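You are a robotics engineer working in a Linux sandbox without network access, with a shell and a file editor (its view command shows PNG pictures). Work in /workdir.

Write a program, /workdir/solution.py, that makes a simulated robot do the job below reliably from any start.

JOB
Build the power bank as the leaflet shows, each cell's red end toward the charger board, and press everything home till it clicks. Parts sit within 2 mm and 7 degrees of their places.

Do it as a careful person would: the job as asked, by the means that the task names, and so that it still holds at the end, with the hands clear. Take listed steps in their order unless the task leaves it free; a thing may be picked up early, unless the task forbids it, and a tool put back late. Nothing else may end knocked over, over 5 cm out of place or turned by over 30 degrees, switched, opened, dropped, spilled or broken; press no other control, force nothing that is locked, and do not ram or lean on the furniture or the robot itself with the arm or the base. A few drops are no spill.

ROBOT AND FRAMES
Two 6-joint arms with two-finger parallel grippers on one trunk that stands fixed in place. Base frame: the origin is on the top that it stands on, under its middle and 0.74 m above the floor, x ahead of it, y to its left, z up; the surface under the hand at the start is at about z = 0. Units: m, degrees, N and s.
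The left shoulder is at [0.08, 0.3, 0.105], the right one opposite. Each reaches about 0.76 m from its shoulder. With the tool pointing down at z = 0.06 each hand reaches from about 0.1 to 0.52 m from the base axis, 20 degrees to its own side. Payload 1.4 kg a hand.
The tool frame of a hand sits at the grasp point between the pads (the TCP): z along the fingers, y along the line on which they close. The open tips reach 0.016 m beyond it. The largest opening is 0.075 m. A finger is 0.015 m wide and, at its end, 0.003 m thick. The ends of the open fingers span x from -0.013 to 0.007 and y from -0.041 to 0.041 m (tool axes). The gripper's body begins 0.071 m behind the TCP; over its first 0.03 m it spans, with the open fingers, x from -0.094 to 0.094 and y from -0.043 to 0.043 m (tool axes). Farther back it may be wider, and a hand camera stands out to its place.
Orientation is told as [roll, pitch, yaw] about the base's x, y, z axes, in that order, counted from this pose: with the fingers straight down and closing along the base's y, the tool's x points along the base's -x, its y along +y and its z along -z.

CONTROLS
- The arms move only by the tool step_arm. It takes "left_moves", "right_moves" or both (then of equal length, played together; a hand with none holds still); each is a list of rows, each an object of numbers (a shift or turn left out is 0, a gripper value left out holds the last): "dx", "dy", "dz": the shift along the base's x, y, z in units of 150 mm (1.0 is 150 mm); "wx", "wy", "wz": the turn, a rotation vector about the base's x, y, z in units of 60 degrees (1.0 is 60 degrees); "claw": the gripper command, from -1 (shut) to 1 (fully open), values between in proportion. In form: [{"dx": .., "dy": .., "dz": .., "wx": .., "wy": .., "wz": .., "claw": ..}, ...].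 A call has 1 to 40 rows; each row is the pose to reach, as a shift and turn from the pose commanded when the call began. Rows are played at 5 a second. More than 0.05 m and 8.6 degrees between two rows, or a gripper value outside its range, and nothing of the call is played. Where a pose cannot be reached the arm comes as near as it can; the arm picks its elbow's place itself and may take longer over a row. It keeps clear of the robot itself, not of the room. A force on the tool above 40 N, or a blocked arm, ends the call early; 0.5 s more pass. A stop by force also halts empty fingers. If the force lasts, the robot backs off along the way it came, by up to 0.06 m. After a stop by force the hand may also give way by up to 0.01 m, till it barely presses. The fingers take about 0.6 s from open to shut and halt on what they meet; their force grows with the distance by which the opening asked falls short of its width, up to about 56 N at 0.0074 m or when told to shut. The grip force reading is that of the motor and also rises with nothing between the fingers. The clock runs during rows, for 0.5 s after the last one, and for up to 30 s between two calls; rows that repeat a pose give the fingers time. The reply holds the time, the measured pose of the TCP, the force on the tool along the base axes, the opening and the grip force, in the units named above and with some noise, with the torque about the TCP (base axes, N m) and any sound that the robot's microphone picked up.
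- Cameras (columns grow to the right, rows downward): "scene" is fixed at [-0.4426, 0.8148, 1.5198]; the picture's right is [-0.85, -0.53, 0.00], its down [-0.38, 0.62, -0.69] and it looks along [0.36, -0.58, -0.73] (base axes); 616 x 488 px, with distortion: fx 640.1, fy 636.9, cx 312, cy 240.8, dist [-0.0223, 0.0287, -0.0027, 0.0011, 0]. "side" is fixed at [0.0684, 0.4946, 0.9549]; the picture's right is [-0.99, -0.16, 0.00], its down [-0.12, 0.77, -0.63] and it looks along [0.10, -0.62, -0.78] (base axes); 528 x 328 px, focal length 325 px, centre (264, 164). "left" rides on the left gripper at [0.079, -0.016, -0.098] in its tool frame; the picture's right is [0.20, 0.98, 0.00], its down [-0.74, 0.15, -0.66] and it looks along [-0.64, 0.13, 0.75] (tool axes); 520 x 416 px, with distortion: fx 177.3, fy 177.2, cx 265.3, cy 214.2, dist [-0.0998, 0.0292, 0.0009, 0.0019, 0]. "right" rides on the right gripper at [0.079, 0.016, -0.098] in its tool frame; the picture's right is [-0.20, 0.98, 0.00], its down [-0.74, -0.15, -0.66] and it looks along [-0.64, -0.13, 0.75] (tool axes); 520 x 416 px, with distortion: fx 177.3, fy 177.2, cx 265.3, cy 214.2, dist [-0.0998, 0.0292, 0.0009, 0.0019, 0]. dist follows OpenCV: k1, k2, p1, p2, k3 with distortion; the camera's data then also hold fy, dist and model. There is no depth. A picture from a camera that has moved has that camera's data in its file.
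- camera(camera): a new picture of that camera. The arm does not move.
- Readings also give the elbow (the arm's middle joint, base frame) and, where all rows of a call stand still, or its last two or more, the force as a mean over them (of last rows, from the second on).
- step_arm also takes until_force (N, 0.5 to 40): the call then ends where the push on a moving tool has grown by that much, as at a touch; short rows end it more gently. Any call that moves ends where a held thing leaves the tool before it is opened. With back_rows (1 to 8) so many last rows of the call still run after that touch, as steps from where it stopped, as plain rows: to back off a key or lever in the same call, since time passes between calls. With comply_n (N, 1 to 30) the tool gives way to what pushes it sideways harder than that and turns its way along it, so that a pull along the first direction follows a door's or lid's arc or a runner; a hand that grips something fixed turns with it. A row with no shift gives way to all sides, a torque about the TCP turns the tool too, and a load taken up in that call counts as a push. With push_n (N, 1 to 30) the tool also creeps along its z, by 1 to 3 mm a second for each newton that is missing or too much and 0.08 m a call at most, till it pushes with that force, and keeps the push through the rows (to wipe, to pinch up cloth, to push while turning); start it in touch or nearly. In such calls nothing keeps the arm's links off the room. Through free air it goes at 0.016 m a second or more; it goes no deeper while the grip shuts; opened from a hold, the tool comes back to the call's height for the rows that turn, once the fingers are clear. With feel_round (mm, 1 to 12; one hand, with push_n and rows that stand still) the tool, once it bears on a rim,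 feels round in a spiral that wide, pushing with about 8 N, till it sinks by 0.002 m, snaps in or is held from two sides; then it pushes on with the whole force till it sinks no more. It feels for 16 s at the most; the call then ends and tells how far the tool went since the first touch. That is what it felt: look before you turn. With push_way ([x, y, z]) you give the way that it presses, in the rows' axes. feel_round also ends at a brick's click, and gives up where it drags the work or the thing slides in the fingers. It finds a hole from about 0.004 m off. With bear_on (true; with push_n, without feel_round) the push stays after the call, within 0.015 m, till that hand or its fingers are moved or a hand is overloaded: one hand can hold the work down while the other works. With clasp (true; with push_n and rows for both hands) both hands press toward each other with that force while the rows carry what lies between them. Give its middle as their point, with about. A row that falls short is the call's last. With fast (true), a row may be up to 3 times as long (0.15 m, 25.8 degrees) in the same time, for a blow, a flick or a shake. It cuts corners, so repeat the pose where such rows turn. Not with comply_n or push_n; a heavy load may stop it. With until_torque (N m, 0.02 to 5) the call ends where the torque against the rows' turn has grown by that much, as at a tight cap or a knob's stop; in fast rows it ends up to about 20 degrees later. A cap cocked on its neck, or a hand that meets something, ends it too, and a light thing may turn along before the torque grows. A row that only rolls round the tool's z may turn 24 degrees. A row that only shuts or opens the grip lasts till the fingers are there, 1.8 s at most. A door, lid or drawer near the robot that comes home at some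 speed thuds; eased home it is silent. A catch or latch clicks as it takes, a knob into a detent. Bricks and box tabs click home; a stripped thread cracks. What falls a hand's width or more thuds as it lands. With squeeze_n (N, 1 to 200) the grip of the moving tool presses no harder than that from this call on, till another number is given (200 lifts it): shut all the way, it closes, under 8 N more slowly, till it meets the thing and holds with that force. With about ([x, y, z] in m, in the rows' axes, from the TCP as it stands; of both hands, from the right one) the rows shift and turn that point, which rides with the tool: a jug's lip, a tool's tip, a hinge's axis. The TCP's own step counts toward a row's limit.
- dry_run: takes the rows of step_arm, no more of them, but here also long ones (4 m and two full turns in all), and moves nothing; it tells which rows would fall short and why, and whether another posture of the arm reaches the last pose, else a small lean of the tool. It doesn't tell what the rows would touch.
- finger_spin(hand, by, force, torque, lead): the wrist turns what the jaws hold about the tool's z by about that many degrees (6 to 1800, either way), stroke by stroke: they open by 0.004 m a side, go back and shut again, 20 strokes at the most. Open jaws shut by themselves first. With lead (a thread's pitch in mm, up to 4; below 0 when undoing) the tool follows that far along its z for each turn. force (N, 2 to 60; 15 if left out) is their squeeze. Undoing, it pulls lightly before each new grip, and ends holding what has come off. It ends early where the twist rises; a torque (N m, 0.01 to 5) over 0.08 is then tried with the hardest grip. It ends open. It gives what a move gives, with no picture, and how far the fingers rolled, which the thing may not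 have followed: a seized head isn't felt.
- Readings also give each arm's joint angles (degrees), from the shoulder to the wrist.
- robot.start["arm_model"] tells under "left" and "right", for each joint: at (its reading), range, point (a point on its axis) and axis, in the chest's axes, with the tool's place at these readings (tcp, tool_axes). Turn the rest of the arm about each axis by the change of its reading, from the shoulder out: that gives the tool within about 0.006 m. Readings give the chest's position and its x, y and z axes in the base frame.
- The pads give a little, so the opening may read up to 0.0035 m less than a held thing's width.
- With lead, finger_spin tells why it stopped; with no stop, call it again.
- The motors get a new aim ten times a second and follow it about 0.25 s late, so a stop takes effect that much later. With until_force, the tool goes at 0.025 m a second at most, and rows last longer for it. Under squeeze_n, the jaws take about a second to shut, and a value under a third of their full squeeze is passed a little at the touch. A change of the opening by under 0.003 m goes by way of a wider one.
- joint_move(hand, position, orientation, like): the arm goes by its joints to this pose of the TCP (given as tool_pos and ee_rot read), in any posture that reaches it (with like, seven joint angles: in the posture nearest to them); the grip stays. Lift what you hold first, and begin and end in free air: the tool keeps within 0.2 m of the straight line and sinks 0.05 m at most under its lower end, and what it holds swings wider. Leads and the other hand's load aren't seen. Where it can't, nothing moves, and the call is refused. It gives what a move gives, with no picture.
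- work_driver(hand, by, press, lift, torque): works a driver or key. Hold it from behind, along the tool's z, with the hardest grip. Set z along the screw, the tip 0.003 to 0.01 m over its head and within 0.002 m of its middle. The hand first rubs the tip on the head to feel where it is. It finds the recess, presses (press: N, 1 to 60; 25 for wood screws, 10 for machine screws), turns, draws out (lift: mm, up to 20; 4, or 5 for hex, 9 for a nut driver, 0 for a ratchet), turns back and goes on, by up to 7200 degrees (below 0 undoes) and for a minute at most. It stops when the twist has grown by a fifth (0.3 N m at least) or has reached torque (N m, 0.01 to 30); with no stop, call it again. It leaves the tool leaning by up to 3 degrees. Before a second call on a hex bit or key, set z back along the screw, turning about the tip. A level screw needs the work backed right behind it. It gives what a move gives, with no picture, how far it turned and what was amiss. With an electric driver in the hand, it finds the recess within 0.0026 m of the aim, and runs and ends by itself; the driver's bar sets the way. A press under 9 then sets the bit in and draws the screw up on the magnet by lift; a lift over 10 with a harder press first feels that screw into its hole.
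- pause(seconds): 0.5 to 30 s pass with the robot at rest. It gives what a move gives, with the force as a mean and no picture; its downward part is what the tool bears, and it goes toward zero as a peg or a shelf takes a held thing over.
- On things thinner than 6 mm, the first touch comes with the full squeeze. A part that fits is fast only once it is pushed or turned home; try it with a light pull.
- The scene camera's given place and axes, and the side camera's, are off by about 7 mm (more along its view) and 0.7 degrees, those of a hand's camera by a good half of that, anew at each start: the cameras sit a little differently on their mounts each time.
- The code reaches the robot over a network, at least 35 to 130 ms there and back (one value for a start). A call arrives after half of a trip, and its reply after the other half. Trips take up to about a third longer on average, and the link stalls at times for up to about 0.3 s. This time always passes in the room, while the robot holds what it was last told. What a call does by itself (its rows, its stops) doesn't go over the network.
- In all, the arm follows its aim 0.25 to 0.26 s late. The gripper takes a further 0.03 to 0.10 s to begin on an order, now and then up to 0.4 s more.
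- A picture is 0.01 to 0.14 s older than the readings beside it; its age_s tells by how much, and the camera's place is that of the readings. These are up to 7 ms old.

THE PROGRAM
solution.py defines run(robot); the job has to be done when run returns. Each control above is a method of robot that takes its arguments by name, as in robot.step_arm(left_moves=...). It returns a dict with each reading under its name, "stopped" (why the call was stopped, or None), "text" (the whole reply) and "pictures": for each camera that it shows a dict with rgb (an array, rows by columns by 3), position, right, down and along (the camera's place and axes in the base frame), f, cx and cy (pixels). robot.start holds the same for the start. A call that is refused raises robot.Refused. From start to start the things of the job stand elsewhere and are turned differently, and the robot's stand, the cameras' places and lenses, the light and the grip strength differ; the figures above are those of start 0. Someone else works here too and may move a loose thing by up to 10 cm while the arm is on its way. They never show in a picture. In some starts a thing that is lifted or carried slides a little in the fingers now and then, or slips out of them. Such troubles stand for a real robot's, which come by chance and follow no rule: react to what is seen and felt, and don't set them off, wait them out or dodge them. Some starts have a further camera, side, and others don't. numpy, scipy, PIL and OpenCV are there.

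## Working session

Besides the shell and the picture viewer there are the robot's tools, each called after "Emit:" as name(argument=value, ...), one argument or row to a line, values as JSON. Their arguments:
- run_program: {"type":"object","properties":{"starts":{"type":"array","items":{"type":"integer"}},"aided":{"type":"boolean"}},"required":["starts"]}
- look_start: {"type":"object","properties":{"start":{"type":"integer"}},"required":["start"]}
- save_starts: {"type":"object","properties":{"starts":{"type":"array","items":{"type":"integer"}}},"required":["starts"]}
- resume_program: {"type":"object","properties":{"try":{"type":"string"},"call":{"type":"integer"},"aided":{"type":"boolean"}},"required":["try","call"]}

Start 0 reads:
t: 0.0
left_tool_pos: [0.3967, 0.2956, 0.1225]
left_ee_rot: [-0.4, 0.3, 0.1]
left_force: [-0.5, 0.3, 0.3]
left_torque: [0.01, -0.01, -0.01]
left_width: 0.075
left_finger_force: 0.0
left_joint angles: [0.4, 24.8, 0.0, 75.0, 80.5, 89.6, 0.6]
left_elbow: [0.1913, 0.3005, 0.3462]
right_tool_pos: [0.398, -0.2962, 0.1256]
right_ee_rot: [0.4, 0.4, -0.1]
right_force: [-0.4, -0.1, -0.4]
right_torque: [0.03, -0.02, 0.03]
right_width: 0.0749
right_finger_force: 0.0
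right_joint angles: [0.4, 25.2, 0.0, 73.6, 81.6, 89.6, 0.5]
right_elbow: [0.1931, -0.299, 0.3471]
chest position: [0.0, -0.0, 0.1049]
chest axes: [[1.0, 0.0, 0.0], [0.0, 1.0, 0.0], [0.0, 0.0, 1.0]]
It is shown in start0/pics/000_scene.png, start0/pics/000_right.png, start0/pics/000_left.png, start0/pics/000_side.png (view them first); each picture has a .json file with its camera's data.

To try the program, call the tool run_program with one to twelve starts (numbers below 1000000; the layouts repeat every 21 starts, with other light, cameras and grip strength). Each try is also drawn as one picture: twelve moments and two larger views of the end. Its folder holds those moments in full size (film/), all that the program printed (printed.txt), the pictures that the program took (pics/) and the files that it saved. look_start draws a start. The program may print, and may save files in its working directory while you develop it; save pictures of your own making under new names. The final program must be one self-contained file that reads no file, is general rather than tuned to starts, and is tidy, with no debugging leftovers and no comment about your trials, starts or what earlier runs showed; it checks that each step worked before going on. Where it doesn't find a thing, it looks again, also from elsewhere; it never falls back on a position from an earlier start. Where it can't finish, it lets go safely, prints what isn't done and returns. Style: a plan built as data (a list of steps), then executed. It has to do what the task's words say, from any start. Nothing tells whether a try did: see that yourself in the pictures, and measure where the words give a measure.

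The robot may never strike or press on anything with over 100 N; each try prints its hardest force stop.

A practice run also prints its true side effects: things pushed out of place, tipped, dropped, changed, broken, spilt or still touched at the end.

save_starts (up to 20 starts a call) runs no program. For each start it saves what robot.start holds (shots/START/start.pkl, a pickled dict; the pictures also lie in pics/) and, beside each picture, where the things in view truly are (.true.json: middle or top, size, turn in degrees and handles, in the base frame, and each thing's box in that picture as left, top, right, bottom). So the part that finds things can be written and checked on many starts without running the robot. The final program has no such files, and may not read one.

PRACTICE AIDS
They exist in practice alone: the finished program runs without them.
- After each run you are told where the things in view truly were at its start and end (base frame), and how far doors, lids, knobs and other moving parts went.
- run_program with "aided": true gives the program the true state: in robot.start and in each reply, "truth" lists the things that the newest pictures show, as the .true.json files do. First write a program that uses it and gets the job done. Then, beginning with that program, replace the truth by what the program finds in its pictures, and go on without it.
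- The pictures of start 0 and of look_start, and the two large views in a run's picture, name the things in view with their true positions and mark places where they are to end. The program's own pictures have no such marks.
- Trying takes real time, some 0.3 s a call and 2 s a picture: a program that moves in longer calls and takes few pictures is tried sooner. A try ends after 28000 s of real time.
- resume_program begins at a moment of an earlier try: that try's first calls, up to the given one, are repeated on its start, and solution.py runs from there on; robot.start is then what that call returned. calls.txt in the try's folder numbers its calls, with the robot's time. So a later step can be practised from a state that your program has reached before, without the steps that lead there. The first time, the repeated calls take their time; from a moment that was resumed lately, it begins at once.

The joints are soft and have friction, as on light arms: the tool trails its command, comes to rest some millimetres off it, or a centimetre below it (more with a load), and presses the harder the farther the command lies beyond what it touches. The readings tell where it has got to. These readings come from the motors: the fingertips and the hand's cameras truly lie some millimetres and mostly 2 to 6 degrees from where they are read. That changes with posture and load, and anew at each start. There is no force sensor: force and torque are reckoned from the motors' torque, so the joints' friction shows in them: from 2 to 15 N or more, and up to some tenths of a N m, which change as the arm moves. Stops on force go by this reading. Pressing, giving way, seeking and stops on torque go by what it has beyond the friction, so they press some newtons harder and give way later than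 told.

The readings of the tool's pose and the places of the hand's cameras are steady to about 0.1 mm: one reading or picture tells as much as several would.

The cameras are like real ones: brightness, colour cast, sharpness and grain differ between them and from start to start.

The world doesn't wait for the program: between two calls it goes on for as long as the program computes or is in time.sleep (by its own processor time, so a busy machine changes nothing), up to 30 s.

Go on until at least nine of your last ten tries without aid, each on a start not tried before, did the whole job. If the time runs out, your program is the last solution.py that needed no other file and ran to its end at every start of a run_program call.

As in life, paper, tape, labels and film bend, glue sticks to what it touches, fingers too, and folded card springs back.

```bash
cd /workdir; ls -laR . | head -50; nproc; free -g; python3 -c "import numpy, scipy, cv2, PIL; print(numpy.__version__, scipy.__version__, cv2.__version__, PIL.__version__)"; python3 --version
```

```text
.:
total 16
drwxr-xr-x  4 agent agent 4096 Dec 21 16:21 .
drwxr-xr-x 22 root  root  4096 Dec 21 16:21 ..
drwxr-xr-x  2 agent agent 4096 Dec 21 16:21 pics
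drwxr-xr-x  3 agent agent 4096 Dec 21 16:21 start0

./pics:
total 8
drwxr-xr-x 2 agent agent 4096 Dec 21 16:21 .
drwxr-xr-x 4 agent agent 4096 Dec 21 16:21 ..

./start0:
total 12
drwxr-xr-x 3 agent agent 4096 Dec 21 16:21 .
drwxr-xr-x 4 agent agent 4096 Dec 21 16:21 ..
drwxr-xr-x 2 agent agent 4096 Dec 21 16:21 pics

./start0/pics:
total 1264
drwxr-xr-x 2 agent agent   4096 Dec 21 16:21 .
drwxr-xr-x 3 agent agent   4096 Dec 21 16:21 ..
-rw-r--r-- 1 agent agent    276 Jan  1  1970 000_left.json
-rw-r--r-- 1 agent agent 288169 Jan  1  1970 000_left.png
-rw-r--r-- 1 agent agent    277 Jan  1  1970 000_right.json
-rw-r--r-- 1 agent agent 282069 Jan  1  1970 000_right.png
-rw-r--r-- 1 agent agent    278 Jan  1  1970 000_scene.json
-rw-r--r-- 1 agent agent 411864 Jan  1  1970 000_scene.png
-rw-r--r-- 1 agent agent    199 Jan  1  1970 000_side.json
-rw-r--r-- 1 agent agent 280713 Jan  1  1970 000_side.png
2
               total        used        free      shared  buff/cache   available
Mem:               3           0           3           0           0           3
Swap:              0           0           0
2.3.5 1.16.1 4.12.0 12.3.0
Python 3.13.15
```

View /workdir/start0/pics/000_scene.png

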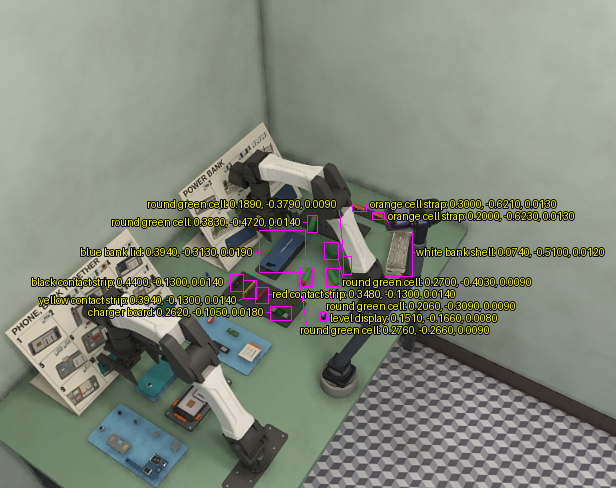

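View /workdir/start0/pics/000_right.png

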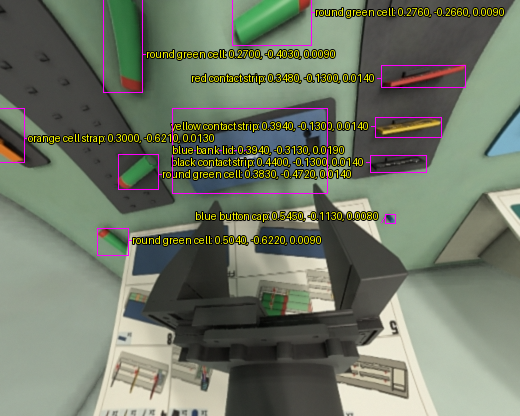

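View /workdir/start0/pics/000_left.png

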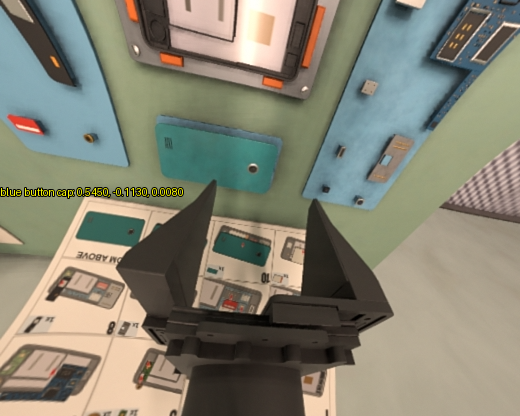

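View /workdir/start0/pics/000_side.png

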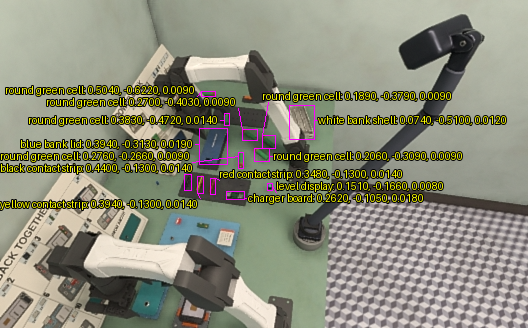

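Emit:
save_starts(
  starts=[0,1,2,3,4,5,6,7,8,9,10,11,12,13,14,15,16,17,18,19],
)

```text
shots/0: start.pkl, pics/000_scene.true.json, pics/000_right.true.json, pics/000_left.true.json, pics/000_side.true.json
shots/1: start.pkl, pics/000_scene.true.json, pics/000_right.true.json, pics/000_left.true.json, pics/000_side.true.json
shots/2: start.pkl, pics/000_scene.true.json, pics/000_right.true.json, pics/000_left.true.json, pics/000_side.true.json
shots/3: start.pkl, pics/000_scene.true.json, pics/000_right.true.json, pics/000_left.true.json, pics/000_side.true.json
shots/4: start.pkl, pics/000_scene.true.json, pics/000_right.true.json, pics/000_left.true.json, pics/000_side.true.json
shots/5: start.pkl, pics/000_scene.true.json, pics/000_right.true.json, pics/000_left.true.json, pics/000_side.true.json
shots/6: start.pkl, pics/000_scene.true.json, pics/000_right.true.json, pics/000_left.true.json, pics/000_side.true.json
shots/7: start.pkl, pics/000_scene.true.json, pics/000_right.true.json, pics/000_left.true.json, pics/000_side.true.json
shots/8: start.pkl, pics/000_scene.true.json, pics/000_right.true.json, pics/000_left.true.json, pics/000_side.true.json
shots/9: start.pkl, pics/000_scene.true.json, pics/000_right.true.json, pics/000_left.true.json, pics/000_side.true.json
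shots/10: start.pkl, pics/000_scene.true.json, pics/000_right.true.json, pics/000_left.true.json, pics/000_side.true.json
shots/11: start.pkl, pics/000_scene.true.json, pics/000_right.true.json, pics/000_left.true.json, pics/000_side.true.json
shots/12: start.pkl, pics/000_scene.true.json, pics/000_right.true.json, pics/000_left.true.json, pics/000_side.true.json
shots/13: start.pkl, pics/000_scene.true.json, pics/000_right.true.json, pics/000_left.true.json, pics/000_side.true.json
shots/14: start.pkl, pics/000_scene.true.json, pics/000_right.true.json, pics/000_left.true.json, pics/000_side.true.json
shots/15: start.pkl, pics/000_scene.true.json, pics/000_right.true.json, pics/000_left.true.json, pics/000_side.true.json
shots/16: start.pkl, pics/000_scene.true.json, pics/000_right.true.json, pics/000_left.true.json, pics/000_side.true.json
shots/17: start.pkl, pics/000_scene.true.json, pics/000_right.true.json, pics/000_left.true.json, pics/000_side.true.json
shots/18: start.pkl, pics/000_scene.true.json, pics/000_right.true.json, pics/000_left.true.json, pics/000_side.true.json
shots/19: start.pkl, pics/000_scene.true.json, pics/000_right.true.json, pics/000_left.true.json, pics/000_side.true.json
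```

```bash
cd /workdir; cat start0/pics/*.json; ls -R shots | head -40
```

```text
{"position": [0.3187, 0.2796, 0.2211], "right": [-0.2068, 0.9783, -0.0061], "down": [0.7416, 0.1609, 0.6513], "along": [0.6381, 0.1302, -0.7588], "f": 177.3, "cx": 265.3, "cy": 214.2, "fy": 177.2, "dist": [-0.0998, 0.0292, 0.0009, 0.0019, 0], "model": "radial", "age_s": 0.09}{"position": [0.3196, -0.2801, 0.2251], "right": [0.2036, 0.979, 0.0051], "down": [0.7432, -0.1579, 0.6501], "along": [0.6373, -0.1286, -0.7598], "f": 177.3, "cx": 265.3, "cy": 214.2, "fy": 177.2, "dist": [-0.0998, 0.0292, 0.0009, 0.0019, 0], "model": "radial", "age_s": 0.105}{"position": [-0.4426, 0.8148, 1.5198], "right": [-0.849, -0.5283, 0.0], "down": [-0.3832, 0.6158, -0.6884], "along": [0.3637, -0.5845, -0.7253], "f": 640.1, "cx": 312.0, "cy": 240.8, "fy": 636.9, "dist": [-0.0223, 0.0287, -0.0027, 0.0011, 0], "model": "radial", "age_s": 0.092}{"position": [0.0684, 0.4946, 0.9549], "right": [-0.9876, -0.1572, 0.0], "down": [-0.1227, 0.7708, -0.6251], "along": [0.0983, -0.6174, -0.7805], "f": 325.2, "cx": 264.0, "cy": 164.0, "age_s": 0.102}shots:
0
1
10
11
12
13
14
15
16
17
18
19
2
3
4
5
6
7
8
9

shots/0:
pics
start.pkl

shots/0/pics:
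000_left.json
000_left.png
000_left.true.json
000_right.json
000_right.png
000_right.true.json
000_scene.json
000_scene.png
000_scene.true.json
000_side.json
000_side.png
000_side.true.json
```

Emit:
save_starts(
  starts=[20,21,22,23,24,25,26,27,28,29,30,31,32,33,34,35,36,37,38,39],
)

```text
shots/20: start.pkl, pics/000_scene.true.json, pics/000_right.true.json, pics/000_left.true.json, pics/000_side.true.json
shots/21: start.pkl, pics/000_scene.true.json, pics/000_right.true.json, pics/000_left.true.json, pics/000_side.true.json
shots/22: start.pkl, pics/000_scene.true.json, pics/000_right.true.json, pics/000_left.true.json, pics/000_side.true.json
shots/23: start.pkl, pics/000_scene.true.json, pics/000_right.true.json, pics/000_left.true.json, pics/000_side.true.json
shots/24: start.pkl, pics/000_scene.true.json, pics/000_right.true.json, pics/000_left.true.json, pics/000_side.true.json
shots/25: start.pkl, pics/000_scene.true.json, pics/000_right.true.json, pics/000_left.true.json, pics/000_side.true.json
shots/26: start.pkl, pics/000_scene.true.json, pics/000_right.true.json, pics/000_left.true.json, pics/000_side.true.json
shots/27: start.pkl, pics/000_scene.true.json, pics/000_right.true.json, pics/000_left.true.json, pics/000_side.true.json
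shots/28: start.pkl, pics/000_scene.true.json, pics/000_right.true.json, pics/000_left.true.json, pics/000_side.true.json
shots/29: start.pkl, pics/000_scene.true.json, pics/000_right.true.json, pics/000_left.true.json, pics/000_side.true.json
shots/30: start.pkl, pics/000_scene.true.json, pics/000_right.true.json, pics/000_left.true.json, pics/000_side.true.json
shots/31: start.pkl, pics/000_scene.true.json, pics/000_right.true.json, pics/000_left.true.json, pics/000_side.true.json
shots/32: start.pkl, pics/000_scene.true.json, pics/000_right.true.json, pics/000_left.true.json, pics/000_side.true.json
shots/33: start.pkl, pics/000_scene.true.json, pics/000_right.true.json, pics/000_left.true.json, pics/000_side.true.json
shots/34: start.pkl, pics/000_scene.true.json, pics/000_right.true.json, pics/000_left.true.json, pics/000_side.true.json
shots/35: start.pkl, pics/000_scene.true.json, pics/000_right.true.json, pics/000_left.true.json, pics/000_side.true.json
shots/36: start.pkl, pics/000_scene.true.json, pics/000_right.true.json, pics/000_left.true.json, pics/000_side.true.json
shots/37: start.pkl, pics/000_scene.true.json, pics/000_right.true.json, pics/000_left.true.json, pics/000_side.true.json
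shots/38: start.pkl, pics/000_scene.true.json, pics/000_right.true.json, pics/000_left.true.json, pics/000_side.true.json
shots/39: start.pkl, pics/000_scene.true.json, pics/000_right.true.json, pics/000_left.true.json, pics/000_side.true.json
```

```bash
cd /workdir; cat shots/0/pics/000_scene.true.json; echo; python3 -c "
import pickle
d=pickle.load(open('shots/0/start.pkl','rb'))
for k,v in d.items():
    if k=='pictures':
        for c,p in v.items(): print(c,{a:(b if a!='rgb' else b.shape) for a,b in p.items()})
    else: print(k,':',v)
"
```

```text
{"time_s": 0.0, "things": [{"name": "white bank shell", "centre": [0.074, -0.51, 0.012], "size": [0.178, 0.068, 0.024], "yaw": -72.0, "tilt": 0, "foot_top_z": [0.0, 0.024], "box": [385, 231, 412, 276]}, {"name": "red contact strip", "centre": [0.348, -0.13, 0.014], "size": [0.004, 0.062, 0.017], "yaw": 0.0, "tilt": 0, "foot_top_z": [0.005, 0.022], "box": [255, 287, 268, 303]}, {"name": "yellow contact strip", "centre": [0.394, -0.13, 0.014], "size": [0.004, 0.062, 0.017], "yaw": 0.0, "tilt": 0, "foot_top_z": [0.005, 0.022], "box": [243, 280, 256, 298]}, {"name": "black contact strip", "centre": [0.44, -0.13, 0.014], "size": [0.004, 0.062, 0.017], "yaw": 0.0, "tilt": 0, "foot_top_z": [0.005, 0.022], "box": [230, 274, 243, 291]}, {"name": "charger board", "centre": [0.262, -0.105, 0.018], "size": [0.023, 0.06, 0.009], "yaw": -90.0, "tilt": 0, "foot_top_z": [0.013, 0.022], "box": [270, 306, 291, 320]}, {"name": "level display", "centre": [0.151, -0.166, 0.008], "size": [0.014, 0.018, 0.016], "yaw": -163.0, "tilt": 0, "foot_top_z": [0.0, 0.016], "box": [320, 312, 326, 320]}, {"name": "blue button cap", "centre": [0.545, -0.113, 0.008], "size": [0.008, 0.008, 0.015], "yaw": -172.0, "tilt": 0, "foot_top_z": [0.0, 0.015]}, {"name":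 "round green cell", "centre": [0.27, -0.403, 0.009], "size": [0.065, 0.018, 0.018], "yaw": 147.0, "tilt": 0, "foot_top_z": [0.0, 0.018], "box": [324, 242, 338, 259]}, {"name": "round green cell", "centre": [0.206, -0.309, 0.009], "size": [0.065, 0.018, 0.018], "yaw": 144.0, "tilt": 0, "foot_top_z": [0.0, 0.018], "box": [326, 268, 339, 286]}, {"name": "round green cell", "centre": [0.383, -0.472, 0.014], "size": [0.065, 0.018, 0.018], "yaw": 108.0, "tilt": 34, "foot_top_z": [0.002, 0.027], "box": [307, 215, 317, 232]}, {"name": "round green cell", "centre": [0.276, -0.266, 0.009], "size": [0.065, 0.018, 0.018], "yaw": -79.0, "tilt": 0, "foot_top_z": [0.0, 0.018], "box": [300, 267, 312, 286]}, {"name": "round green cell", "centre": [0.189, -0.379, 0.009], "size": [0.065, 0.018, 0.018], "yaw": 141.0, "tilt": 0, "foot_top_z": [0.0, 0.018], "box": [343, 256, 351, 274]}, {"name": "round green cell", "centre": [0.504, -0.622, 0.009], "size": [0.065, 0.018, 0.018], "yaw": 11.0, "tilt": 0, "foot_top_z": [0.0, 0.018]}, {"name": "orange cell strap", "centre": [0.2, -0.623, 0.013], "size": [0.014, 0.068, 0.006], "yaw": -89.0, "tilt": 0, "foot_top_z": [0.01, 0.016], "box": [372, 212, 384, 219]}, {"name": "orange cell strap", "centre": [0.3, -0.621, 0.013], "size": [0.014, 0.068, 0.006], "yaw": -89.0, "tilt": 0, "foot_top_z": [0.01, 0.016], "box": [352, 203, 366, 211]}, {"name": "blue bank lid", "centre": [0.394, -0.313, 0.019], "size": [0.178, 0.068, 0.005], "yaw": -89.0, "tilt": 0, "foot_top_z": [0.016, 0.022], "box": [259, 230, 305, 272]}]}
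stopped : None
text : t: 0.0
left_tool_pos: [0.3967, 0.2956, 0.1225]
left_ee_rot: [-0.4, 0.3, 0.1]
left_force: [-0.5, 0.3, 0.3]
left_torque: [0.01, -0.01, -0.01]
left_width: 0.075
left_finger_force: 0.0
left_joint angles: [0.4, 24.8, 0.0, 75.0, 80.5, 89.6, 0.6]
left_elbow: [0.1913, 0.3005, 0.3462]
right_tool_pos: [0.398, -0.2962, 0.1256]
right_ee_rot: [0.4, 0.4, -0.1]
right_force: [-0.4, -0.1, -0.4]
right_torque: [0.03, -0.02, 0.03]
right_width: 0.0749
right_finger_force: 0.0
right_joint angles: [0.4, 25.2, 0.0, 73.6, 81.6, 89.6, 0.5]
right_elbow: [0.1931, -0.299, 0.3471]
chest position: [0.0, -0.0, 0.1049]
chest axes: [[1.0, 0.0, 0.0], [0.0, 1.0, 0.0], [0.0, 0.0, 1.0]]
t : 0.0
left_tool_pos : [0.3967, 0.2956, 0.1225]
left_ee_rot : [-0.4, 0.3, 0.1]
left_force : [-0.5, 0.3, 0.3]
left_torque : [0.01, -0.01, -0.01]
left_width : 0.075
left_finger_force : 0.0
left_joint angles : [0.4, 24.8, 0.0, 75.0, 80.5, 89.6, 0.6]
left_elbow : [0.1913, 0.3005, 0.3462]
right_tool_pos : [0.398, -0.2962, 0.1256]
right_ee_rot : [0.4, 0.4, -0.1]
right_force : [-0.4, -0.1, -0.4]
right_torque : [0.03, -0.02, 0.03]
right_width : 0.0749
right_finger_force : 0.0
right_joint angles : [0.4, 25.2, 0.0, 73.6, 81.6, 89.6, 0.5]
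right_elbow : [0.1931, -0.299, 0.3471]
chest position : [0.0, -0.0, 0.1049]
chest axes : [[1.0, 0.0, 0.0], [0.0, 1.0, 0.0], [0.0, 0.0, 1.0]]
scene {'position': array([-0.4426,  0.8148,  1.5198]), 'right': array([-0.849 , -0.5283,  0.    ]), 'down': array([-0.3832,  0.6158, -0.6884]), 'along': array([ 0.3637, -0.5845, -0.7253]), 'f': 640.1, 'cx': 312.0, 'cy': 240.8, 'fy': 636.9, 'dist': array([-0.0223,  0.0287, -0.0027,  0.0011,  0.    ]), 'model': 'radial', 'age_s': 0.092, 'rgb': (488, 616, 3)}
right {'position': array([ 0.3196, -0.2801,  0.2251]), 'right': array([0.2036, 0.979 , 0.0051]), 'down': array([ 0.7432, -0.1579,  0.6501]), 'along': array([ 0.6373, -0.1286, -0.7598]), 'f': 177.3, 'cx': 265.3, 'cy': 214.2, 'fy': 177.2, 'dist': array([-0.0998,  0.0292,  0.0009,  0.0019,  0.    ]), 'model': 'radial', 'age_s': 0.105, 'rgb': (416, 520, 3)}
left {'position': array([0.3187, 0.2796, 0.2211]), 'right': array([-0.2068,  0.9783, -0.0061]), 'down': array([0.7416, 0.1609, 0.6513]), 'along': array([ 0.6381,  0.1302, -0.7588]), 'f': 177.3, 'cx': 265.3, 'cy': 214.2, 'fy': 177.2, 'dist': array([-0.0998,  0.0292,  0.0009,  0.0019,  0.    ]), 'model': 'radial', 'age_s': 0.09, 'rgb': (416, 520, 3)}
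side {'position': array([0.0684, 0.4946, 0.9549]), 'right': array([-0.9876, -0.1572,  0.    ]), 'down': array([-0.1227,  0.7708, -0.6251]), 'along': array([ 0.0983, -0.6174, -0.7805]), 'f': 325.2, 'cx': 264.0, 'cy': 164.0, 'age_s': 0.102, 'rgb': (328, 528, 3)}
arm_model : {'left': {'at': [0.43, 24.75, 0.0, 75.03, 80.54, 89.57, 0.56], 'range': [[-148.0, 173.0], [-88.0, 118.0], [0.0, 0.0], [2.0, 175.0], [-88.0, 88.0], [2.0, 178.0], [-118.0, 118.0]], 'point': [[0.06, 0.3, -0.0409], [0.08, 0.2998, 0.0], [0.08, 0.2998, 0.0], [0.1905, 0.299, 0.2398], [0.4422, 0.2971, 0.2573], [0.4812, 0.2969, 0.1831], [0.4415, 0.2969, 0.148]], 'axis': [[0.0, 0.0, -1.0], [0.0075, 1.0, 0.0], [0.0, 0.0, 0.0], [0.0075, 1.0, 0.0], [0.0075, 1.0, 0.0], [1.0, -0.0075, -0.0055], [0.0056, 0.0075, 1.0]], 'slides': [False, False, False, False, False, False, False], 'tcp': [0.3968, 0.2958, 0.0173], 'tool_axes': [[-1.0, -0.0022, 0.0056], [-0.0023, 1.0, -0.0075], [-0.0056, -0.0075, -1.0]]}, 'right': {'at': [0.4, 25.21, 0.0, 73.63, 81.59, 89.61, 0.53], 'range': [[-148.0, 173.0], [-88.0, 118.0], [0.0, 0.0], [2.0, 175.0], [-88.0, 88.0], [2.0, 178.0], [-118.0, 118.0]], 'point': [[0.06, -0.3, -0.0409], [0.08, -0.2998, 0.0], [0.08, -0.2998, 0.0], [0.1925, -0.299, 0.2389], [0.4438, -0.2973, 0.2605], [0.4827, -0.297, 0.1862], [0.4429, -0.2971, 0.1512]], 'axis': [[0.0, 0.0, 1.0], [-0.007, 1.0, 0.0], [0.0, 0.0, 0.0], [-0.007, 1.0, 0.0], [-0.007, 1.0, 0.0], [-1.0, -0.007, 0.0074], [-0.0075, 0.0067, -1.0]], 'slides': [False, False, False, False, False, False, False], 'tcp': [0.398, -0.2961, 0.0206], 'tool_axes': [[-1.0, 0.0021, 0.0075], [0.0022, 1.0, 0.0067], [-0.0075, 0.0067, -1.0]]}}
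```

```bash
cd /workdir; python3 -c "
import json,glob
for s in range(40):
    T=json.load(open(f'shots/{s}/pics/000_scene.true.json'))['things']
    print('---',s, len(T), [p.split('_')[-1][:-4] for p in glob.glob(f'shots/{s}/pics/*.png')])
    if s<22:
      for t in T: print('  ',t['name'][:14].ljust(14),t['centre'],t['yaw'],t['tilt'], t['size'] if s<2 else '', 'box' in t)
" | head -330
```

```text
--- 0 16 ['scene', 'left', 'right', 'side']
   white bank she [0.074, -0.51, 0.012] -72.0 0 [0.178, 0.068, 0.024] True
   red contact st [0.348, -0.13, 0.014] 0.0 0 [0.004, 0.062, 0.017] True
   yellow contact [0.394, -0.13, 0.014] 0.0 0 [0.004, 0.062, 0.017] True
   black contact  [0.44, -0.13, 0.014] 0.0 0 [0.004, 0.062, 0.017] True
   charger board  [0.262, -0.105, 0.018] -90.0 0 [0.023, 0.06, 0.009] True
   level display  [0.151, -0.166, 0.008] -163.0 0 [0.014, 0.018, 0.016] True
   blue button ca [0.545, -0.113, 0.008] -172.0 0 [0.008, 0.008, 0.015] False
   round green ce [0.27, -0.403, 0.009] 147.0 0 [0.065, 0.018, 0.018] True
   round green ce [0.206, -0.309, 0.009] 144.0 0 [0.065, 0.018, 0.018] True
   round green ce [0.383, -0.472, 0.014] 108.0 34 [0.065, 0.018, 0.018] True
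   round green ce [0.276, -0.266, 0.009] -79.0 0 [0.065, 0.018, 0.018] True
   round green ce [0.189, -0.379, 0.009] 141.0 0 [0.065, 0.018, 0.018] True
   round green ce [0.504, -0.622, 0.009] 11.0 0 [0.065, 0.018, 0.018] False
   orange cell st [0.2, -0.623, 0.013] -89.0 0 [0.014, 0.068, 0.006] True
   orange cell st [0.3, -0.621, 0.013] -89.0 0 [0.014, 0.068, 0.006] True
   blue bank lid  [0.394, -0.313, 0.019] -89.0 0 [0.178, 0.068, 0.005] True
--- 1 16 ['scene', 'left', 'right', 'side']
   white bank she [0.216, -0.326, 0.012] -2.0 0 [0.178, 0.068, 0.024] True
   red contact st [0.348, -0.13, 0.014] 0.0 0 [0.004, 0.062, 0.017] True
   yellow contact [0.394, -0.13, 0.014] 0.0 0 [0.004, 0.062, 0.017] True
   black contact  [0.44, -0.13, 0.014] 0.0 0 [0.004, 0.062, 0.017] True
   charger board  [0.262, -0.105, 0.018] -90.0 0 [0.023, 0.06, 0.009] True
   level display  [0.323, -0.06, 0.008] -97.0 0 [0.014, 0.018, 0.016] True
   blue button ca [0.125, -0.176, 0.008] 156.0 0 [0.008, 0.008, 0.015] True
   round green ce [0.093, -0.445, 0.009] 35.0 0 [0.065, 0.018, 0.018] True
   round green ce [0.334, -0.675, 0.009] 170.0 0 [0.065, 0.018, 0.018] True
   round green ce [0.19, -0.415, 0.009] -48.0 0 [0.065, 0.018, 0.018] True
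   round green ce [0.396, -0.519, 0.014] 27.0 129 [0.065, 0.018, 0.018] True
   round green ce [0.459, -0.478, 0.014] 165.0 0 [0.065, 0.018, 0.018] True
   round green ce [0.493, -0.558, 0.009] -94.0 0 [0.065, 0.018, 0.018] True
   orange cell st [0.313, -0.614, 0.013] -92.0 0 [0.014, 0.068, 0.006] True
   orange cell st [0.413, -0.618, 0.013] -92.0 0 [0.014, 0.068, 0.006] True
   blue bank lid  [0.405, -0.315, 0.019] -98.0 0 [0.178, 0.068, 0.005] True
--- 2 16 ['scene', 'left', 'right', 'side']
   white bank she [0.247, -0.271, 0.012] -89.0 0  True
   red contact st [0.253, -0.044, 0.014] 1.0 0  True
   yellow contact [0.299, -0.043, 0.014] 1.0 0  True
   black contact  [0.345, -0.043, 0.014] 1.0 0  True
   charger board  [0.166, -0.021, 0.018] -89.0 0  True
   level display  [0.415, -0.142, 0.008] 178.0 0  True
   blue button ca [0.082, -0.074, 0.008] 166.0 0  True
   round green ce [0.118, -0.192, 0.009] -61.0 0  True
   round green ce [0.214, -0.45, 0.015] -151.0 53  True
   round green ce [0.496, -0.564, 0.009] -113.0 0  True
   round green ce [0.28, -0.455, 0.014] -91.0 21  True
   round green ce [0.215, -0.631, 0.009] -155.0 0  True
   round green ce [0.076, -0.574, 0.009] -35.0 0  True
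   orange cell st [0.286, -0.564, 0.013] -87.0 0  True
   blue bank lid  [0.361, -0.284, 0.019] -91.0 0  True
   teal back cove [0.37, 0.29, 0.018] -90.0 0  True
--- 3 16 ['scene', 'left', 'right', 'side']
   white bank she [0.277, -0.269, 0.012] -93.0 0  True
   red contact st [0.372, -0.088, 0.014] -3.0 0  True
   yellow contact [0.418, -0.09, 0.014] -3.0 0  True
   black contact  [0.464, -0.092, 0.014] -3.0 0  True
   charger board  [0.287, -0.058, 0.018] -93.0 0  True
   level display  [0.171, -0.196, 0.008] -69.0 0  True
   round green ce [0.094, -0.557, 0.009] 144.0 0  True
   round green ce [0.13, -0.381, 0.009] 90.0 0  False
   round green ce [0.353, -0.549, 0.014] -155.0 0  True
   round green ce [0.416, -0.503, 0.014] -7.0 0  True
   round green ce [0.188, -0.672, 0.009] 12.0 0  True
   round green ce [0.435, -0.622, 0.009] 137.0 96  True
   orange cell st [0.257, -0.611, 0.013] -93.0 0  True
   orange cell st [0.357, -0.616, 0.013] -93.0 0  True
   blue bank lid  [0.413, -0.32, 0.019] -83.0 0  True
   teal back cove [0.42, 0.24, 0.018] -90.0 0  True
--- 4 16 ['scene', 'left', 'right', 'side']
   white bank she [0.28, -0.32, 0.012] -90.0 0  True
   red contact st [0.32, -0.115, 0.014] -3.0 0  True
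   yellow contact [0.366, -0.117, 0.014] -3.0 0  True
   black contact  [0.412, -0.12, 0.014] -3.0 0  True
   charger board  [0.236, -0.086, 0.018] -93.0 0  True
   level display  [0.145, -0.237, 0.008] -154.0 0  True
   blue button ca [0.37, -0.459, 0.013] -122.0 0  True
   round green ce [0.346, -0.541, 0.014] -59.0 6  True
   round green ce [0.15, -0.597, 0.009] -33.0 0  True
   round green ce [0.139, -0.423, 0.009] -158.0 0  True
   round green ce [0.142, -0.504, 0.009] -101.0 0  True
   round green ce [0.456, -0.628, 0.009] 88.0 0  True
   round green ce [0.426, -0.537, 0.014] 130.0 2  True
   orange cell st [0.271, -0.62, 0.013] -93.0 0  True
   orange cell st [0.371, -0.626, 0.013] -93.0 0  True
   blue bank lid  [0.373, -0.343, 0.019] -91.0 0  True
--- 5 16 ['scene', 'left', 'right', 'side']
   white bank she [0.293, -0.294, 0.012] -91.0 0  True
   red contact st [0.385, -0.104, 0.014] 11.0 0  True
   yellow contact [0.43, -0.095, 0.014] 11.0 0  True
   black contact  [0.475, -0.086, 0.014] 11.0 0  True
   charger board  [0.296, -0.096, 0.018] -79.0 0  True
   level display  [0.138, -0.313, 0.008] -127.0 0  False
   round green ce [0.192, -0.414, 0.009] 164.0 0  True
   round green ce [0.383, -0.485, 0.014] -81.0 2  True
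   round green ce [0.095, -0.458, 0.009] 130.0 0  True
   round green ce [0.179, -0.251, 0.009] -123.0 0  True
   round green ce [0.27, -0.7, 0.009] -165.0 0  False
   round green ce [0.479, -0.605, 0.009] 91.0 0  True
   orange cell st [0.17, -0.617, 0.013] -101.0 0  True
   orange cell st [0.268, -0.635, 0.013] -101.0 0  False
   blue bank lid  [0.407, -0.325, 0.019] -98.0 0  True
   teal back cove [0.42, 0.24, 0.018] -90.0 0  True
--- 6 16 ['scene', 'left', 'right', 'side']
   white bank she [0.241, -0.18, 0.012] -157.0 0  True
   red contact st [0.348, -0.03, 0.014] 0.0 0  True
   yellow contact [0.394, -0.03, 0.014] 0.0 0  True
   black contact  [0.44, -0.03, 0.014] 0.0 0  True
   charger board  [0.262, -0.005, 0.018] -90.0 0  True
   level display  [0.185, -0.275, 0.008] -110.0 0  True
   blue button ca [0.168, 0.02, 0.008] -20.0 0  True
   round green ce [0.23, -0.316, 0.009] 7.0 0  True
   round green ce [0.265, -0.276, 0.009] -175.0 0  True
   round green ce [0.378, -0.584, 0.009] 136.0 0  True
   round green ce [0.287, -0.411, 0.016] -73.0 8  True
   round green ce [0.4, -0.41, 0.014] 90.0 0  True
   round green ce [0.5, -0.466, 0.009] 52.0 0  True
   orange cell st [0.182, -0.525, 0.013] -99.0 0  False
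   orange cell st [0.281, -0.54, 0.013] -99.0 0  True
   blue bank lid  [0.405, -0.207, 0.019] -92.0 0  True
--- 7 16 ['scene', 'left', 'right', 'side']
   white bank she [0.248, -0.208, 0.012] 88.0 0  True
   red contact st [0.385, -0.02, 0.014] 8.0 0  True
   yellow contact [0.43, -0.013, 0.014] 8.0 0  True
   black contact  [0.476, -0.007, 0.014] 8.0 0  True
   charger board  [0.296, -0.007, 0.018] -82.0 0  True
   level display  [0.087, -0.16, 0.008] -175.0 0  True
   blue button ca [0.417, -0.348, 0.004] -4.0 90  True
   round green ce [0.133, -0.229, 0.009] 94.0 0  True
   round green ce [0.151, -0.39, 0.009] -132.0 0  False
   round green ce [0.133, -0.478, 0.009] -15.0 0  True
   round green ce [0.274, -0.323, 0.009] -38.0 98  True
   round green ce [0.497, -0.189, 0.009] 91.0 0  True
   round green ce [0.505, -0.422, 0.009] 122.0 118  True
   orange cell st [0.313, -0.562, 0.013] -81.0 0  False
   orange cell st [0.412, -0.547, 0.013] -81.0 0  True
   blue bank lid  [0.397, -0.222, 0.019] -91.0 0  True
--- 8 16 ['scene', 'left', 'right', 'side']
   white bank she [0.212, -0.358, 0.012] -9.0 0  True
   red contact st [0.296, -0.083, 0.014] -2.0 0  True
   yellow contact [0.342, -0.085, 0.014] -2.0 0  True
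   black contact  [0.387, -0.087, 0.014] -2.0 0  True
   charger board  [0.211, -0.054, 0.018] -92.0 0  True
   level display  [0.217, -0.216, 0.008] -99.0 0  True
   blue button ca [0.34, -0.271, 0.008] 68.0 0  True
   round green ce [0.276, -0.537, 0.014] -51.0 0  True
   round green ce [0.489, -0.462, 0.009] -91.0 0  True
   round green ce [0.307, -0.454, 0.014] 83.0 0  True
   round green ce [0.362, -0.496, 0.014] -92.0 0  True
   round green ce [0.508, -0.546, 0.009] 106.0 115  True
   round green ce [0.163, -0.465, 0.009] -9.0 0  False
   orange cell st [0.216, -0.626, 0.013] -102.0 0  True
   orange cell st [0.313, -0.647, 0.013] -102.0 0  False
   blue bank lid  [0.43, -0.316, 0.019] -90.0 0  True
--- 9 16 ['scene', 'left', 'right', 'side']
   white bank she [0.242, -0.303, 0.012] -4.0 0  True
   red contact st [0.348, -0.13, 0.014] 0.0 0  True
   yellow contact [0.394, -0.13, 0.014] 0.0 0  True
   black contact  [0.44, -0.13, 0.014] 0.0 0  True
   charger board  [0.262, -0.105, 0.018] -90.0 0  True
   level display  [0.125, -0.333, 0.008] -65.0 0  True
   blue button ca [0.35, -0.056, 0.008] 86.0 0  True
   round green ce [0.412, -0.689, 0.009] -64.0 0  True
   round green ce [0.248, -0.232, 0.009] -12.0 0  True
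   round green ce [0.117, -0.453, 0.009] 20.0 0  False
   round green ce [0.272, -0.385, 0.009] 23.0 0  True
   round green ce [0.241, -0.418, 0.009] -158.0 180  True
   round green ce [0.322, -0.692, 0.009] -158.0 0  False
   orange cell st [0.309, -0.612, 0.013] -87.0 0  True
   orange cell st [0.408, -0.606, 0.013] -87.0 0  True
   blue bank lid  [0.413, -0.348, 0.019] -89.0 0  True
--- 10 16 ['scene', 'left', 'right', 'side']
   white bank she [0.272, -0.325, 0.012] -98.0 0  True
   red contact st [0.348, -0.13, 0.014] 0.0 0  True
   yellow contact [0.394, -0.13, 0.014] 0.0 0  True
   black contact  [0.44, -0.13, 0.014] 0.0 0  True
   charger board  [0.262, -0.105, 0.018] -90.0 0  True
   level display  [0.133, -0.277, 0.008] -156.0 0  True
   blue button ca [0.411, -0.05, 0.008] -76.0 0  True
   round green ce [0.177, -0.408, 0.009] 60.0 0  True
   round green ce [0.112, -0.582, 0.009] -13.0 0  True
   round green ce [0.284, -0.207, 0.009] 1.0 0  True
   round green ce [0.474, -0.639, 0.009] 179.0 79  True
   round green ce [0.272, -0.505, 0.015] -136.0 2  True
   round green ce [0.485, -0.329, 0.009] -111.0 0  True
   orange cell st [0.269, -0.676, 0.013] -67.0 0  False
   orange cell st [0.361, -0.636, 0.013] -67.0 0  True
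   blue bank lid  [0.402, -0.313, 0.019] -90.0 0  True
--- 11 16 ['scene', 'left', 'right', 'side']
   white bank she [0.239, -0.223, 0.012] -63.0 0  True
   red contact st [0.319, -0.026, 0.014] 1.0 0  True
   yellow contact [0.365, -0.026, 0.014] 1.0 0  True
   black contact  [0.411, -0.025, 0.014] 1.0 0  True
   charger board  [0.232, -0.003, 0.018] -89.0 0  True
   level display  [0.493, -0.225, 0.008] -41.0 0  False
   round green ce [0.346, -0.595, 0.009] -136.0 0  True
   round green ce [0.424, -0.377, 0.014] 9.0 0  True
   round green ce [0.139, -0.559, 0.009] 40.0 0  True
   round green ce [0.337, -0.275, 0.009] -86.0 0  True
   round green ce [0.423, -0.433, 0.014] 128.0 8  True
   round green ce [0.444, -0.543, 0.009] -77.0 0  True
   orange cell st [0.251, -0.522, 0.013] -85.0 0  True
   orange cell st [0.35, -0.513, 0.013] -85.0 0  True
   blue bank lid  [0.405, -0.23, 0.019] -90.0 0  True
   teal back cove [0.42, 0.34, 0.018] -90.0 0  True
--- 12 16 ['scene', 'left', 'right', 'side']
   white bank she [0.286, -0.251, 0.012] -81.0 0  True
   red contact st [0.36, -0.076, 0.014] -3.0 0  True
   yellow contact [0.406, -0.078, 0.014] -3.0 0  True
   black contact  [0.452, -0.08, 0.014] -3.0 0  True
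   charger board  [0.276, -0.046, 0.018] -93.0 0  True
   level display  [0.38, -0.15, 0.008] -166.0 0  True
   blue button ca [0.337, -0.088, 0.013] 157.0 0  True
   round green ce [0.299, -0.641, 0.009] 11.0 0  True
   round green ce [0.295, -0.455, 0.014] 84.0 0  True
   round green ce [0.476, -0.305, 0.009] -95.0 0  True
   round green ce [0.141, -0.465, 0.009] 168.0 0  False
   round green ce [0.177, -0.337, 0.009] -68.0 0  True
   round green ce [0.441, -0.504, 0.016] 83.0 5  True
   orange cell st [0.199, -0.576, 0.013] -89.0 0  False
   orange cell st [0.299, -0.574, 0.013] -89.0 0  True
   blue bank lid  [0.401, -0.282, 0.019] -86.0 0  True
--- 13 16 ['scene', 'left', 'right', 'side']
   white bank she [0.283, -0.328, 0.012] -91.0 0  True
   red contact st [0.295, -0.105, 0.014] -3.0 0  True
   yellow contact [0.341, -0.108, 0.014] -3.0 0  True
   black contact  [0.387, -0.11, 0.014] -3.0 0  True
   charger board  [0.21, -0.076, 0.018] -93.0 0  True
   level display  [0.467, -0.174, 0.008] -168.0 0  True
   blue button ca [0.269, -0.064, 0.013] 83.0 0  True
   round green ce [0.191, -0.313, 0.009] 24.0 0  True
   round green ce [0.237, -0.47, 0.014] 33.0 0  True
   round green ce [0.208, -0.688, 0.009] -17.0 0  True
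   round green ce [0.481, -0.649, 0.009] 89.0 0  True
   round green ce [0.353, -0.692, 0.009] 98.0 0  True
   round green ce [0.29, -0.663, 0.009] -175.0 0  True
   orange cell st [0.254, -0.604, 0.013] -89.0 0  True
   orange cell st [0.354, -0.602, 0.013] -89.0 0  True
   blue bank lid  [0.393, -0.314, 0.019] -80.0 0  True
--- 14 16 ['scene', 'left', 'right', 'side']
   white bank she [0.282, -0.311, 0.012] -86.0 0  True
   red contact st [0.368, -0.119, 0.014] 4.0 0  True
   yellow contact [0.414, -0.115, 0.014] 4.0 0  True
   black contact  [0.46, -0.112, 0.014] 4.0 0  True
   charger board  [0.281, -0.1, 0.018] -86.0 0  True
   level display  [0.15, -0.347, 0.008] 166.0 0  True
   blue button ca [0.276, -0.464, 0.013] -12.0 0  True
   round green ce [0.491, -0.592, 0.009] -89.0 0  True
   round green ce [0.117, -0.528, 0.009] 92.0 0  False
   round green ce [0.297, -0.603, 0.009] -175.0 158  True
   round green ce [0.189, -0.42, 0.009] 39.0 23  True
   round green ce [0.149, -0.431, 0.009] -118.0 0  True
   round green ce [0.457, -0.471, 0.014] 103.0 0  True
   orange cell st [0.199, -0.667, 0.013] -76.0 0  False
   orange cell st [0.296, -0.642, 0.013] -76.0 0  True
   blue bank lid  [0.388, -0.321, 0.019] -97.0 0  True
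--- 15 16 ['scene', 'left', 'right', 'side']
   white bank she [0.29, -0.206, 0.012] -89.0 0  True
   red contact st [0.339, -0.027, 0.014] 3.0 0  True
   yellow contact [0.385, -0.025, 0.014] 3.0 0  True
   black contact  [0.431, -0.022, 0.014] 3.0 0  True
   charger board  [0.251, -0.007, 0.018] -87.0 0  True
   level display  [0.194, -0.151, 0.008] -171.0 0  True
   blue button ca [0.473, -0.053, 0.008] 88.0 0  True
   round green ce [0.17, -0.569, 0.009] 134.0 0  True
   round green ce [0.155, -0.05, 0.009] 82.0 0  True
   round green ce [0.311, -0.322, 0.009] -145.0 127  True
   round green ce [0.192, -0.31, 0.009] -151.0 0  True
   round green ce [0.491, -0.402, 0.009] 110.0 0  True
   round green ce [0.489, -0.52, 0.009] -102.0 0  True
   orange cell st [0.271, -0.546, 0.013] -110.0 0  True
   orange cell st [0.366, -0.579, 0.013] -110.0 0  True
   blue bank lid  [0.415, -0.217, 0.019] -112.0 0  True
--- 16 16 ['scene', 'left', 'right', 'side']
   white bank she [0.24, -0.282, 0.012] 0.0 0  True
   red contact st [0.32, -0.114, 0.014] -13.0 0  True
   yellow contact [0.365, -0.124, 0.014] -13.0 0  True
   black contact  [0.41, -0.134, 0.014] -13.0 0  True
   charger board  [0.242, -0.07, 0.018] -103.0 0  True
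   level display  [0.169, -0.466, 0.008] -97.0 0  False
   blue button ca [0.27, -0.373, 0.008] -59.0 0  False
   round green ce [0.236, -0.545, 0.014] 73.0 11  True
   round green ce [0.127, -0.68, 0.009] -12.0 0  True
   round green ce [0.303, -0.379, 0.009] -87.0 0  True
   round green ce [0.482, -0.343, 0.009] 82.0 0  True
   round green ce [0.515, -0.638, 0.009] -139.0 0  True
   round green ce [0.114, -0.518, 0.009] 163.0 0  True
   orange cell st [0.246, -0.679, 0.013] -75.0 0  True
   orange cell st [0.342, -0.653, 0.013] -75.0 0  True
   blue bank lid  [0.404, -0.316, 0.019] -90.0 0  True
--- 17 16 ['scene', 'left', 'right', 'side']
   white bank she [0.266, -0.328, 0.012] -82.0 0  True
   red contact st [0.337, -0.143, 0.014] -4.0 0  True
   yellow contact [0.383, -0.147, 0.014] -4.0 0  True
   black contact  [0.429, -0.15, 0.014] -4.0 0  True
   charger board  [0.253, -0.112, 0.018] -94.0 0  True
   level display  [0.301, -0.041, 0.008] 9.0 0  True
   blue button ca [0.428, -0.031, 0.008] -155.0 0  True
   round green ce [0.477, -0.489, 0.012] -128.0 8  True
   round green ce [0.147, -0.424, 0.009] -89.0 0  True
   round green ce [0.39, -0.476, 0.016] -33.0 3  True
   round green ce [0.169, -0.34, 0.009] -142.0 0  True
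   round green ce [0.493, -0.59, 0.009] 94.0 0  True
   round green ce [0.133, -0.519, 0.009] -65.0 0  True
   orange cell st [0.307, -0.644, 0.013] -92.0 0  True
   orange cell st [0.407, -0.647, 0.013] -92.0 0  True
   blue bank lid  [0.392, -0.332, 0.019] -98.0 0  True
--- 18 16 ['scene', 'left', 'right', 'side']
   white bank she [0.281, -0.307, 0.012] -105.0 0  True
   red contact st [0.352, -0.098, 0.014] -1.0 0  True
   yellow contact [0.398, -0.099, 0.014] -1.0 0  True
   black contact  [0.444, -0.1, 0.014] -1.0 0  True
   charger board  [0.266, -0.071, 0.018] -91.0 0  True
   level display  [0.155, -0.14, 0.008] -140.0 0  True
   blue button ca [0.496, -0.161, 0.008] 101.0 0  True
   round green ce [0.258, -0.48, 0.015] 12.0 3  True
   round green ce [0.151, -0.362, 0.009] 167.0 0  True
   round green ce [0.135, -0.59, 0.009] 119.0 0  True
   round green ce [0.335, -0.617, 0.009] 176.0 45  True
   round green ce [0.448, -0.561, 0.014] -81.0 3  False
   round green ce [0.146, -0.431, 0.009] 13.0 0  True
   orange cell st [0.264, -0.639, 0.013] -112.0 0  True
   orange cell st [0.357, -0.676, 0.013] -112.0 0  True
   blue bank lid  [0.408, -0.311, 0.019] -100.0 0  True
--- 19 16 ['scene', 'left', 'right', 'side']
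   white bank she [0.222, -0.244, 0.012] -88.0 0  True
   red contact st [0.293, -0.054, 0.014] -6.0 0  True
   yellow contact [0.339, -0.058, 0.014] -6.0 0  True
   black contact  [0.384, -0.063, 0.014] -6.0 0  True
   charger board  [0.21, -0.02, 0.018] -96.0 0  True
   level display  [0.165, -0.368, 0.008] -84.0 0  True
```

```bash
cd /workdir; mkdir -p w; python3 -c "
import pickle,cv2,numpy as np
ims=[]
for s in range(21):
    d=pickle.load(open(f'shots/{s}/start.pkl','rb'))
    im=d['pictures']['scene']['rgb']
    print(s,im.shape,d['pictures']['scene']['position'],d['pictures']['scene']['f'],d['pictures']['right']['f'],d['pictures']['right']['rgb'].shape,list(d['pictures']),d['right_tool_pos'],d['left_tool_pos'])
    ims.append(cv2.resize(im,(616,488)))
for k in range(0,21,6):
    x=ims[k:k+6]
    while len(x)<6: x.append(np.zeros_like(ims[0]))
    cv2.imwrite(f'w/sc{k//6}.png',np.vstack([np.hstack(x[:3]),np.hstack(x[3:])])[...,::-1])
"
```

```text
0 (488, 616, 3) [-0.4426  0.8148  1.5198] 640.1 177.3 (416, 520, 3) ['scene', 'right', 'left', 'side'] [0.398, -0.2962, 0.1256] [0.3967, 0.2956, 0.1225]
1 (488, 616, 3) [-0.1691  0.3397  0.8802] 640.1 177.3 (416, 520, 3) ['scene', 'right', 'left', 'side'] [0.162, -0.5416, 0.1235] [0.3963, 0.2953, 0.1206]
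2 (488, 616, 3) [-0.0727  0.4829  0.8687] 514.1 177.3 (416, 520, 3) ['scene', 'right', 'left', 'side'] [0.3971, -0.2958, 0.1242] [0.3973, 0.2958, 0.1223]
3 (488, 616, 3) [-0.6368  0.9775  1.0537] 640.1 177.3 (416, 520, 3) ['scene', 'right', 'left', 'side'] [0.1601, -0.5423, 0.1263] [0.3955, 0.2953, 0.1235]
4 (488, 616, 3) [0.0139 0.5934 0.7957] 555.4 177.3 (416, 520, 3) ['scene', 'right', 'left', 'side'] [0.1615, -0.5415, 0.1235] [0.3942, 0.2951, 0.1214]
5 (488, 616, 3) [-0.4979  0.5037  1.0978] 640.1 177.3 (416, 520, 3) ['scene', 'right', 'left', 'side'] [0.1604, -0.5404, 0.124] [0.3983, 0.296, 0.128]
6 (488, 616, 3) [-0.1106  0.4257  0.8091] 640.1 177.3 (416, 520, 3) ['scene', 'right', 'left', 'side'] [0.397, -0.2962, 0.1244] [0.3952, 0.2957, 0.1212]
7 (488, 616, 3) [-0.2658  0.3548  0.8117] 572.9 177.3 (416, 520, 3) ['scene', 'right', 'left', 'side'] [0.3961, -0.2954, 0.1242] [0.3958, 0.2961, 0.1203]
8 (488, 616, 3) [-0.3203  0.7692  0.8935] 640.1 177.3 (416, 520, 3) ['scene', 'right', 'left', 'side'] [0.3968, -0.2955, 0.124] [0.395, 0.2952, 0.1245]
9 (488, 616, 3) [-0.2057  0.5759  0.6762] 496.6 177.3 (416, 520, 3) ['scene', 'right', 'left', 'side'] [0.3972, -0.2955, 0.1245] [0.3965, 0.2957, 0.1217]
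10 (488, 616, 3) [-0.1172  0.5326  0.6774] 570.8 177.3 (416, 520, 3) ['scene', 'right', 'left', 'side'] [0.3964, -0.2958, 0.1244] [0.3964, 0.2951, 0.1217]
11 (488, 616, 3) [-0.0704 -0.3647  1.4389] 591.8 177.3 (416, 520, 3) ['scene', 'right', 'left', 'side'] [0.4002, -0.2953, 0.131] [0.3964, 0.2956, 0.1144]
12 (488, 616, 3) [-0.1657  0.4992  0.6706] 574.6 177.3 (416, 520, 3) ['scene', 'right', 'left', 'side'] [0.3961, -0.2961, 0.1244] [0.397, 0.2957, 0.1212]
13 (488, 616, 3) [0.4407 0.5644 0.7677] 640.1 177.3 (416, 520, 3) ['scene', 'right', 'left', 'side'] [0.3962, -0.2961, 0.1244] [0.3966, 0.2955, 0.1206]
14 (488, 616, 3) [-0.1327  0.2205  0.9592] 640.1 177.3 (416, 520, 3) ['scene', 'right', 'left', 'side'] [0.0871, -0.6402, 0.1246] [0.397, 0.2957, 0.1208]
15 (488, 616, 3) [-0.0508  0.4152  0.8518] 637.4 177.3 (416, 520, 3) ['scene', 'right', 'left', 'side'] [0.397, -0.2954, 0.1243] [0.3964, 0.2953, 0.1208]
16 (488, 616, 3) [-0.4447  0.3825  0.6912] 640.1 177.3 (416, 520, 3) ['scene', 'right', 'left', 'side'] [0.3966, -0.2958, 0.1241] [0.3953, 0.2958, 0.121]
17 (488, 616, 3) [0.4513 0.5589 0.7945] 640.1 177.3 (416, 520, 3) ['scene', 'right', 'left', 'side'] [0.1612, -0.5422, 0.1248] [0.3965, 0.296, 0.1218]
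18 (488, 616, 3) [0.3319 0.5612 0.7813] 640.1 177.3 (416, 520, 3) ['scene', 'right', 'left', 'side'] [0.3966, -0.2959, 0.1239] [0.3953, 0.2955, 0.1208]
19 (488, 616, 3) [-0.1103  0.5202  0.753 ] 577.5 177.3 (416, 520, 3) ['scene', 'right', 'left', 'side'] [0.3945, -0.2958, 0.1288] [0.3965, 0.2955, 0.1259]
20 (488, 616, 3) [-0.1626  0.5137  0.7467] 565.2 177.3 (416, 520, 3) ['scene', 'right', 'left', 'side'] [0.3988, -0.2954, 0.1239] [0.397, 0.2952, 0.1199]
```

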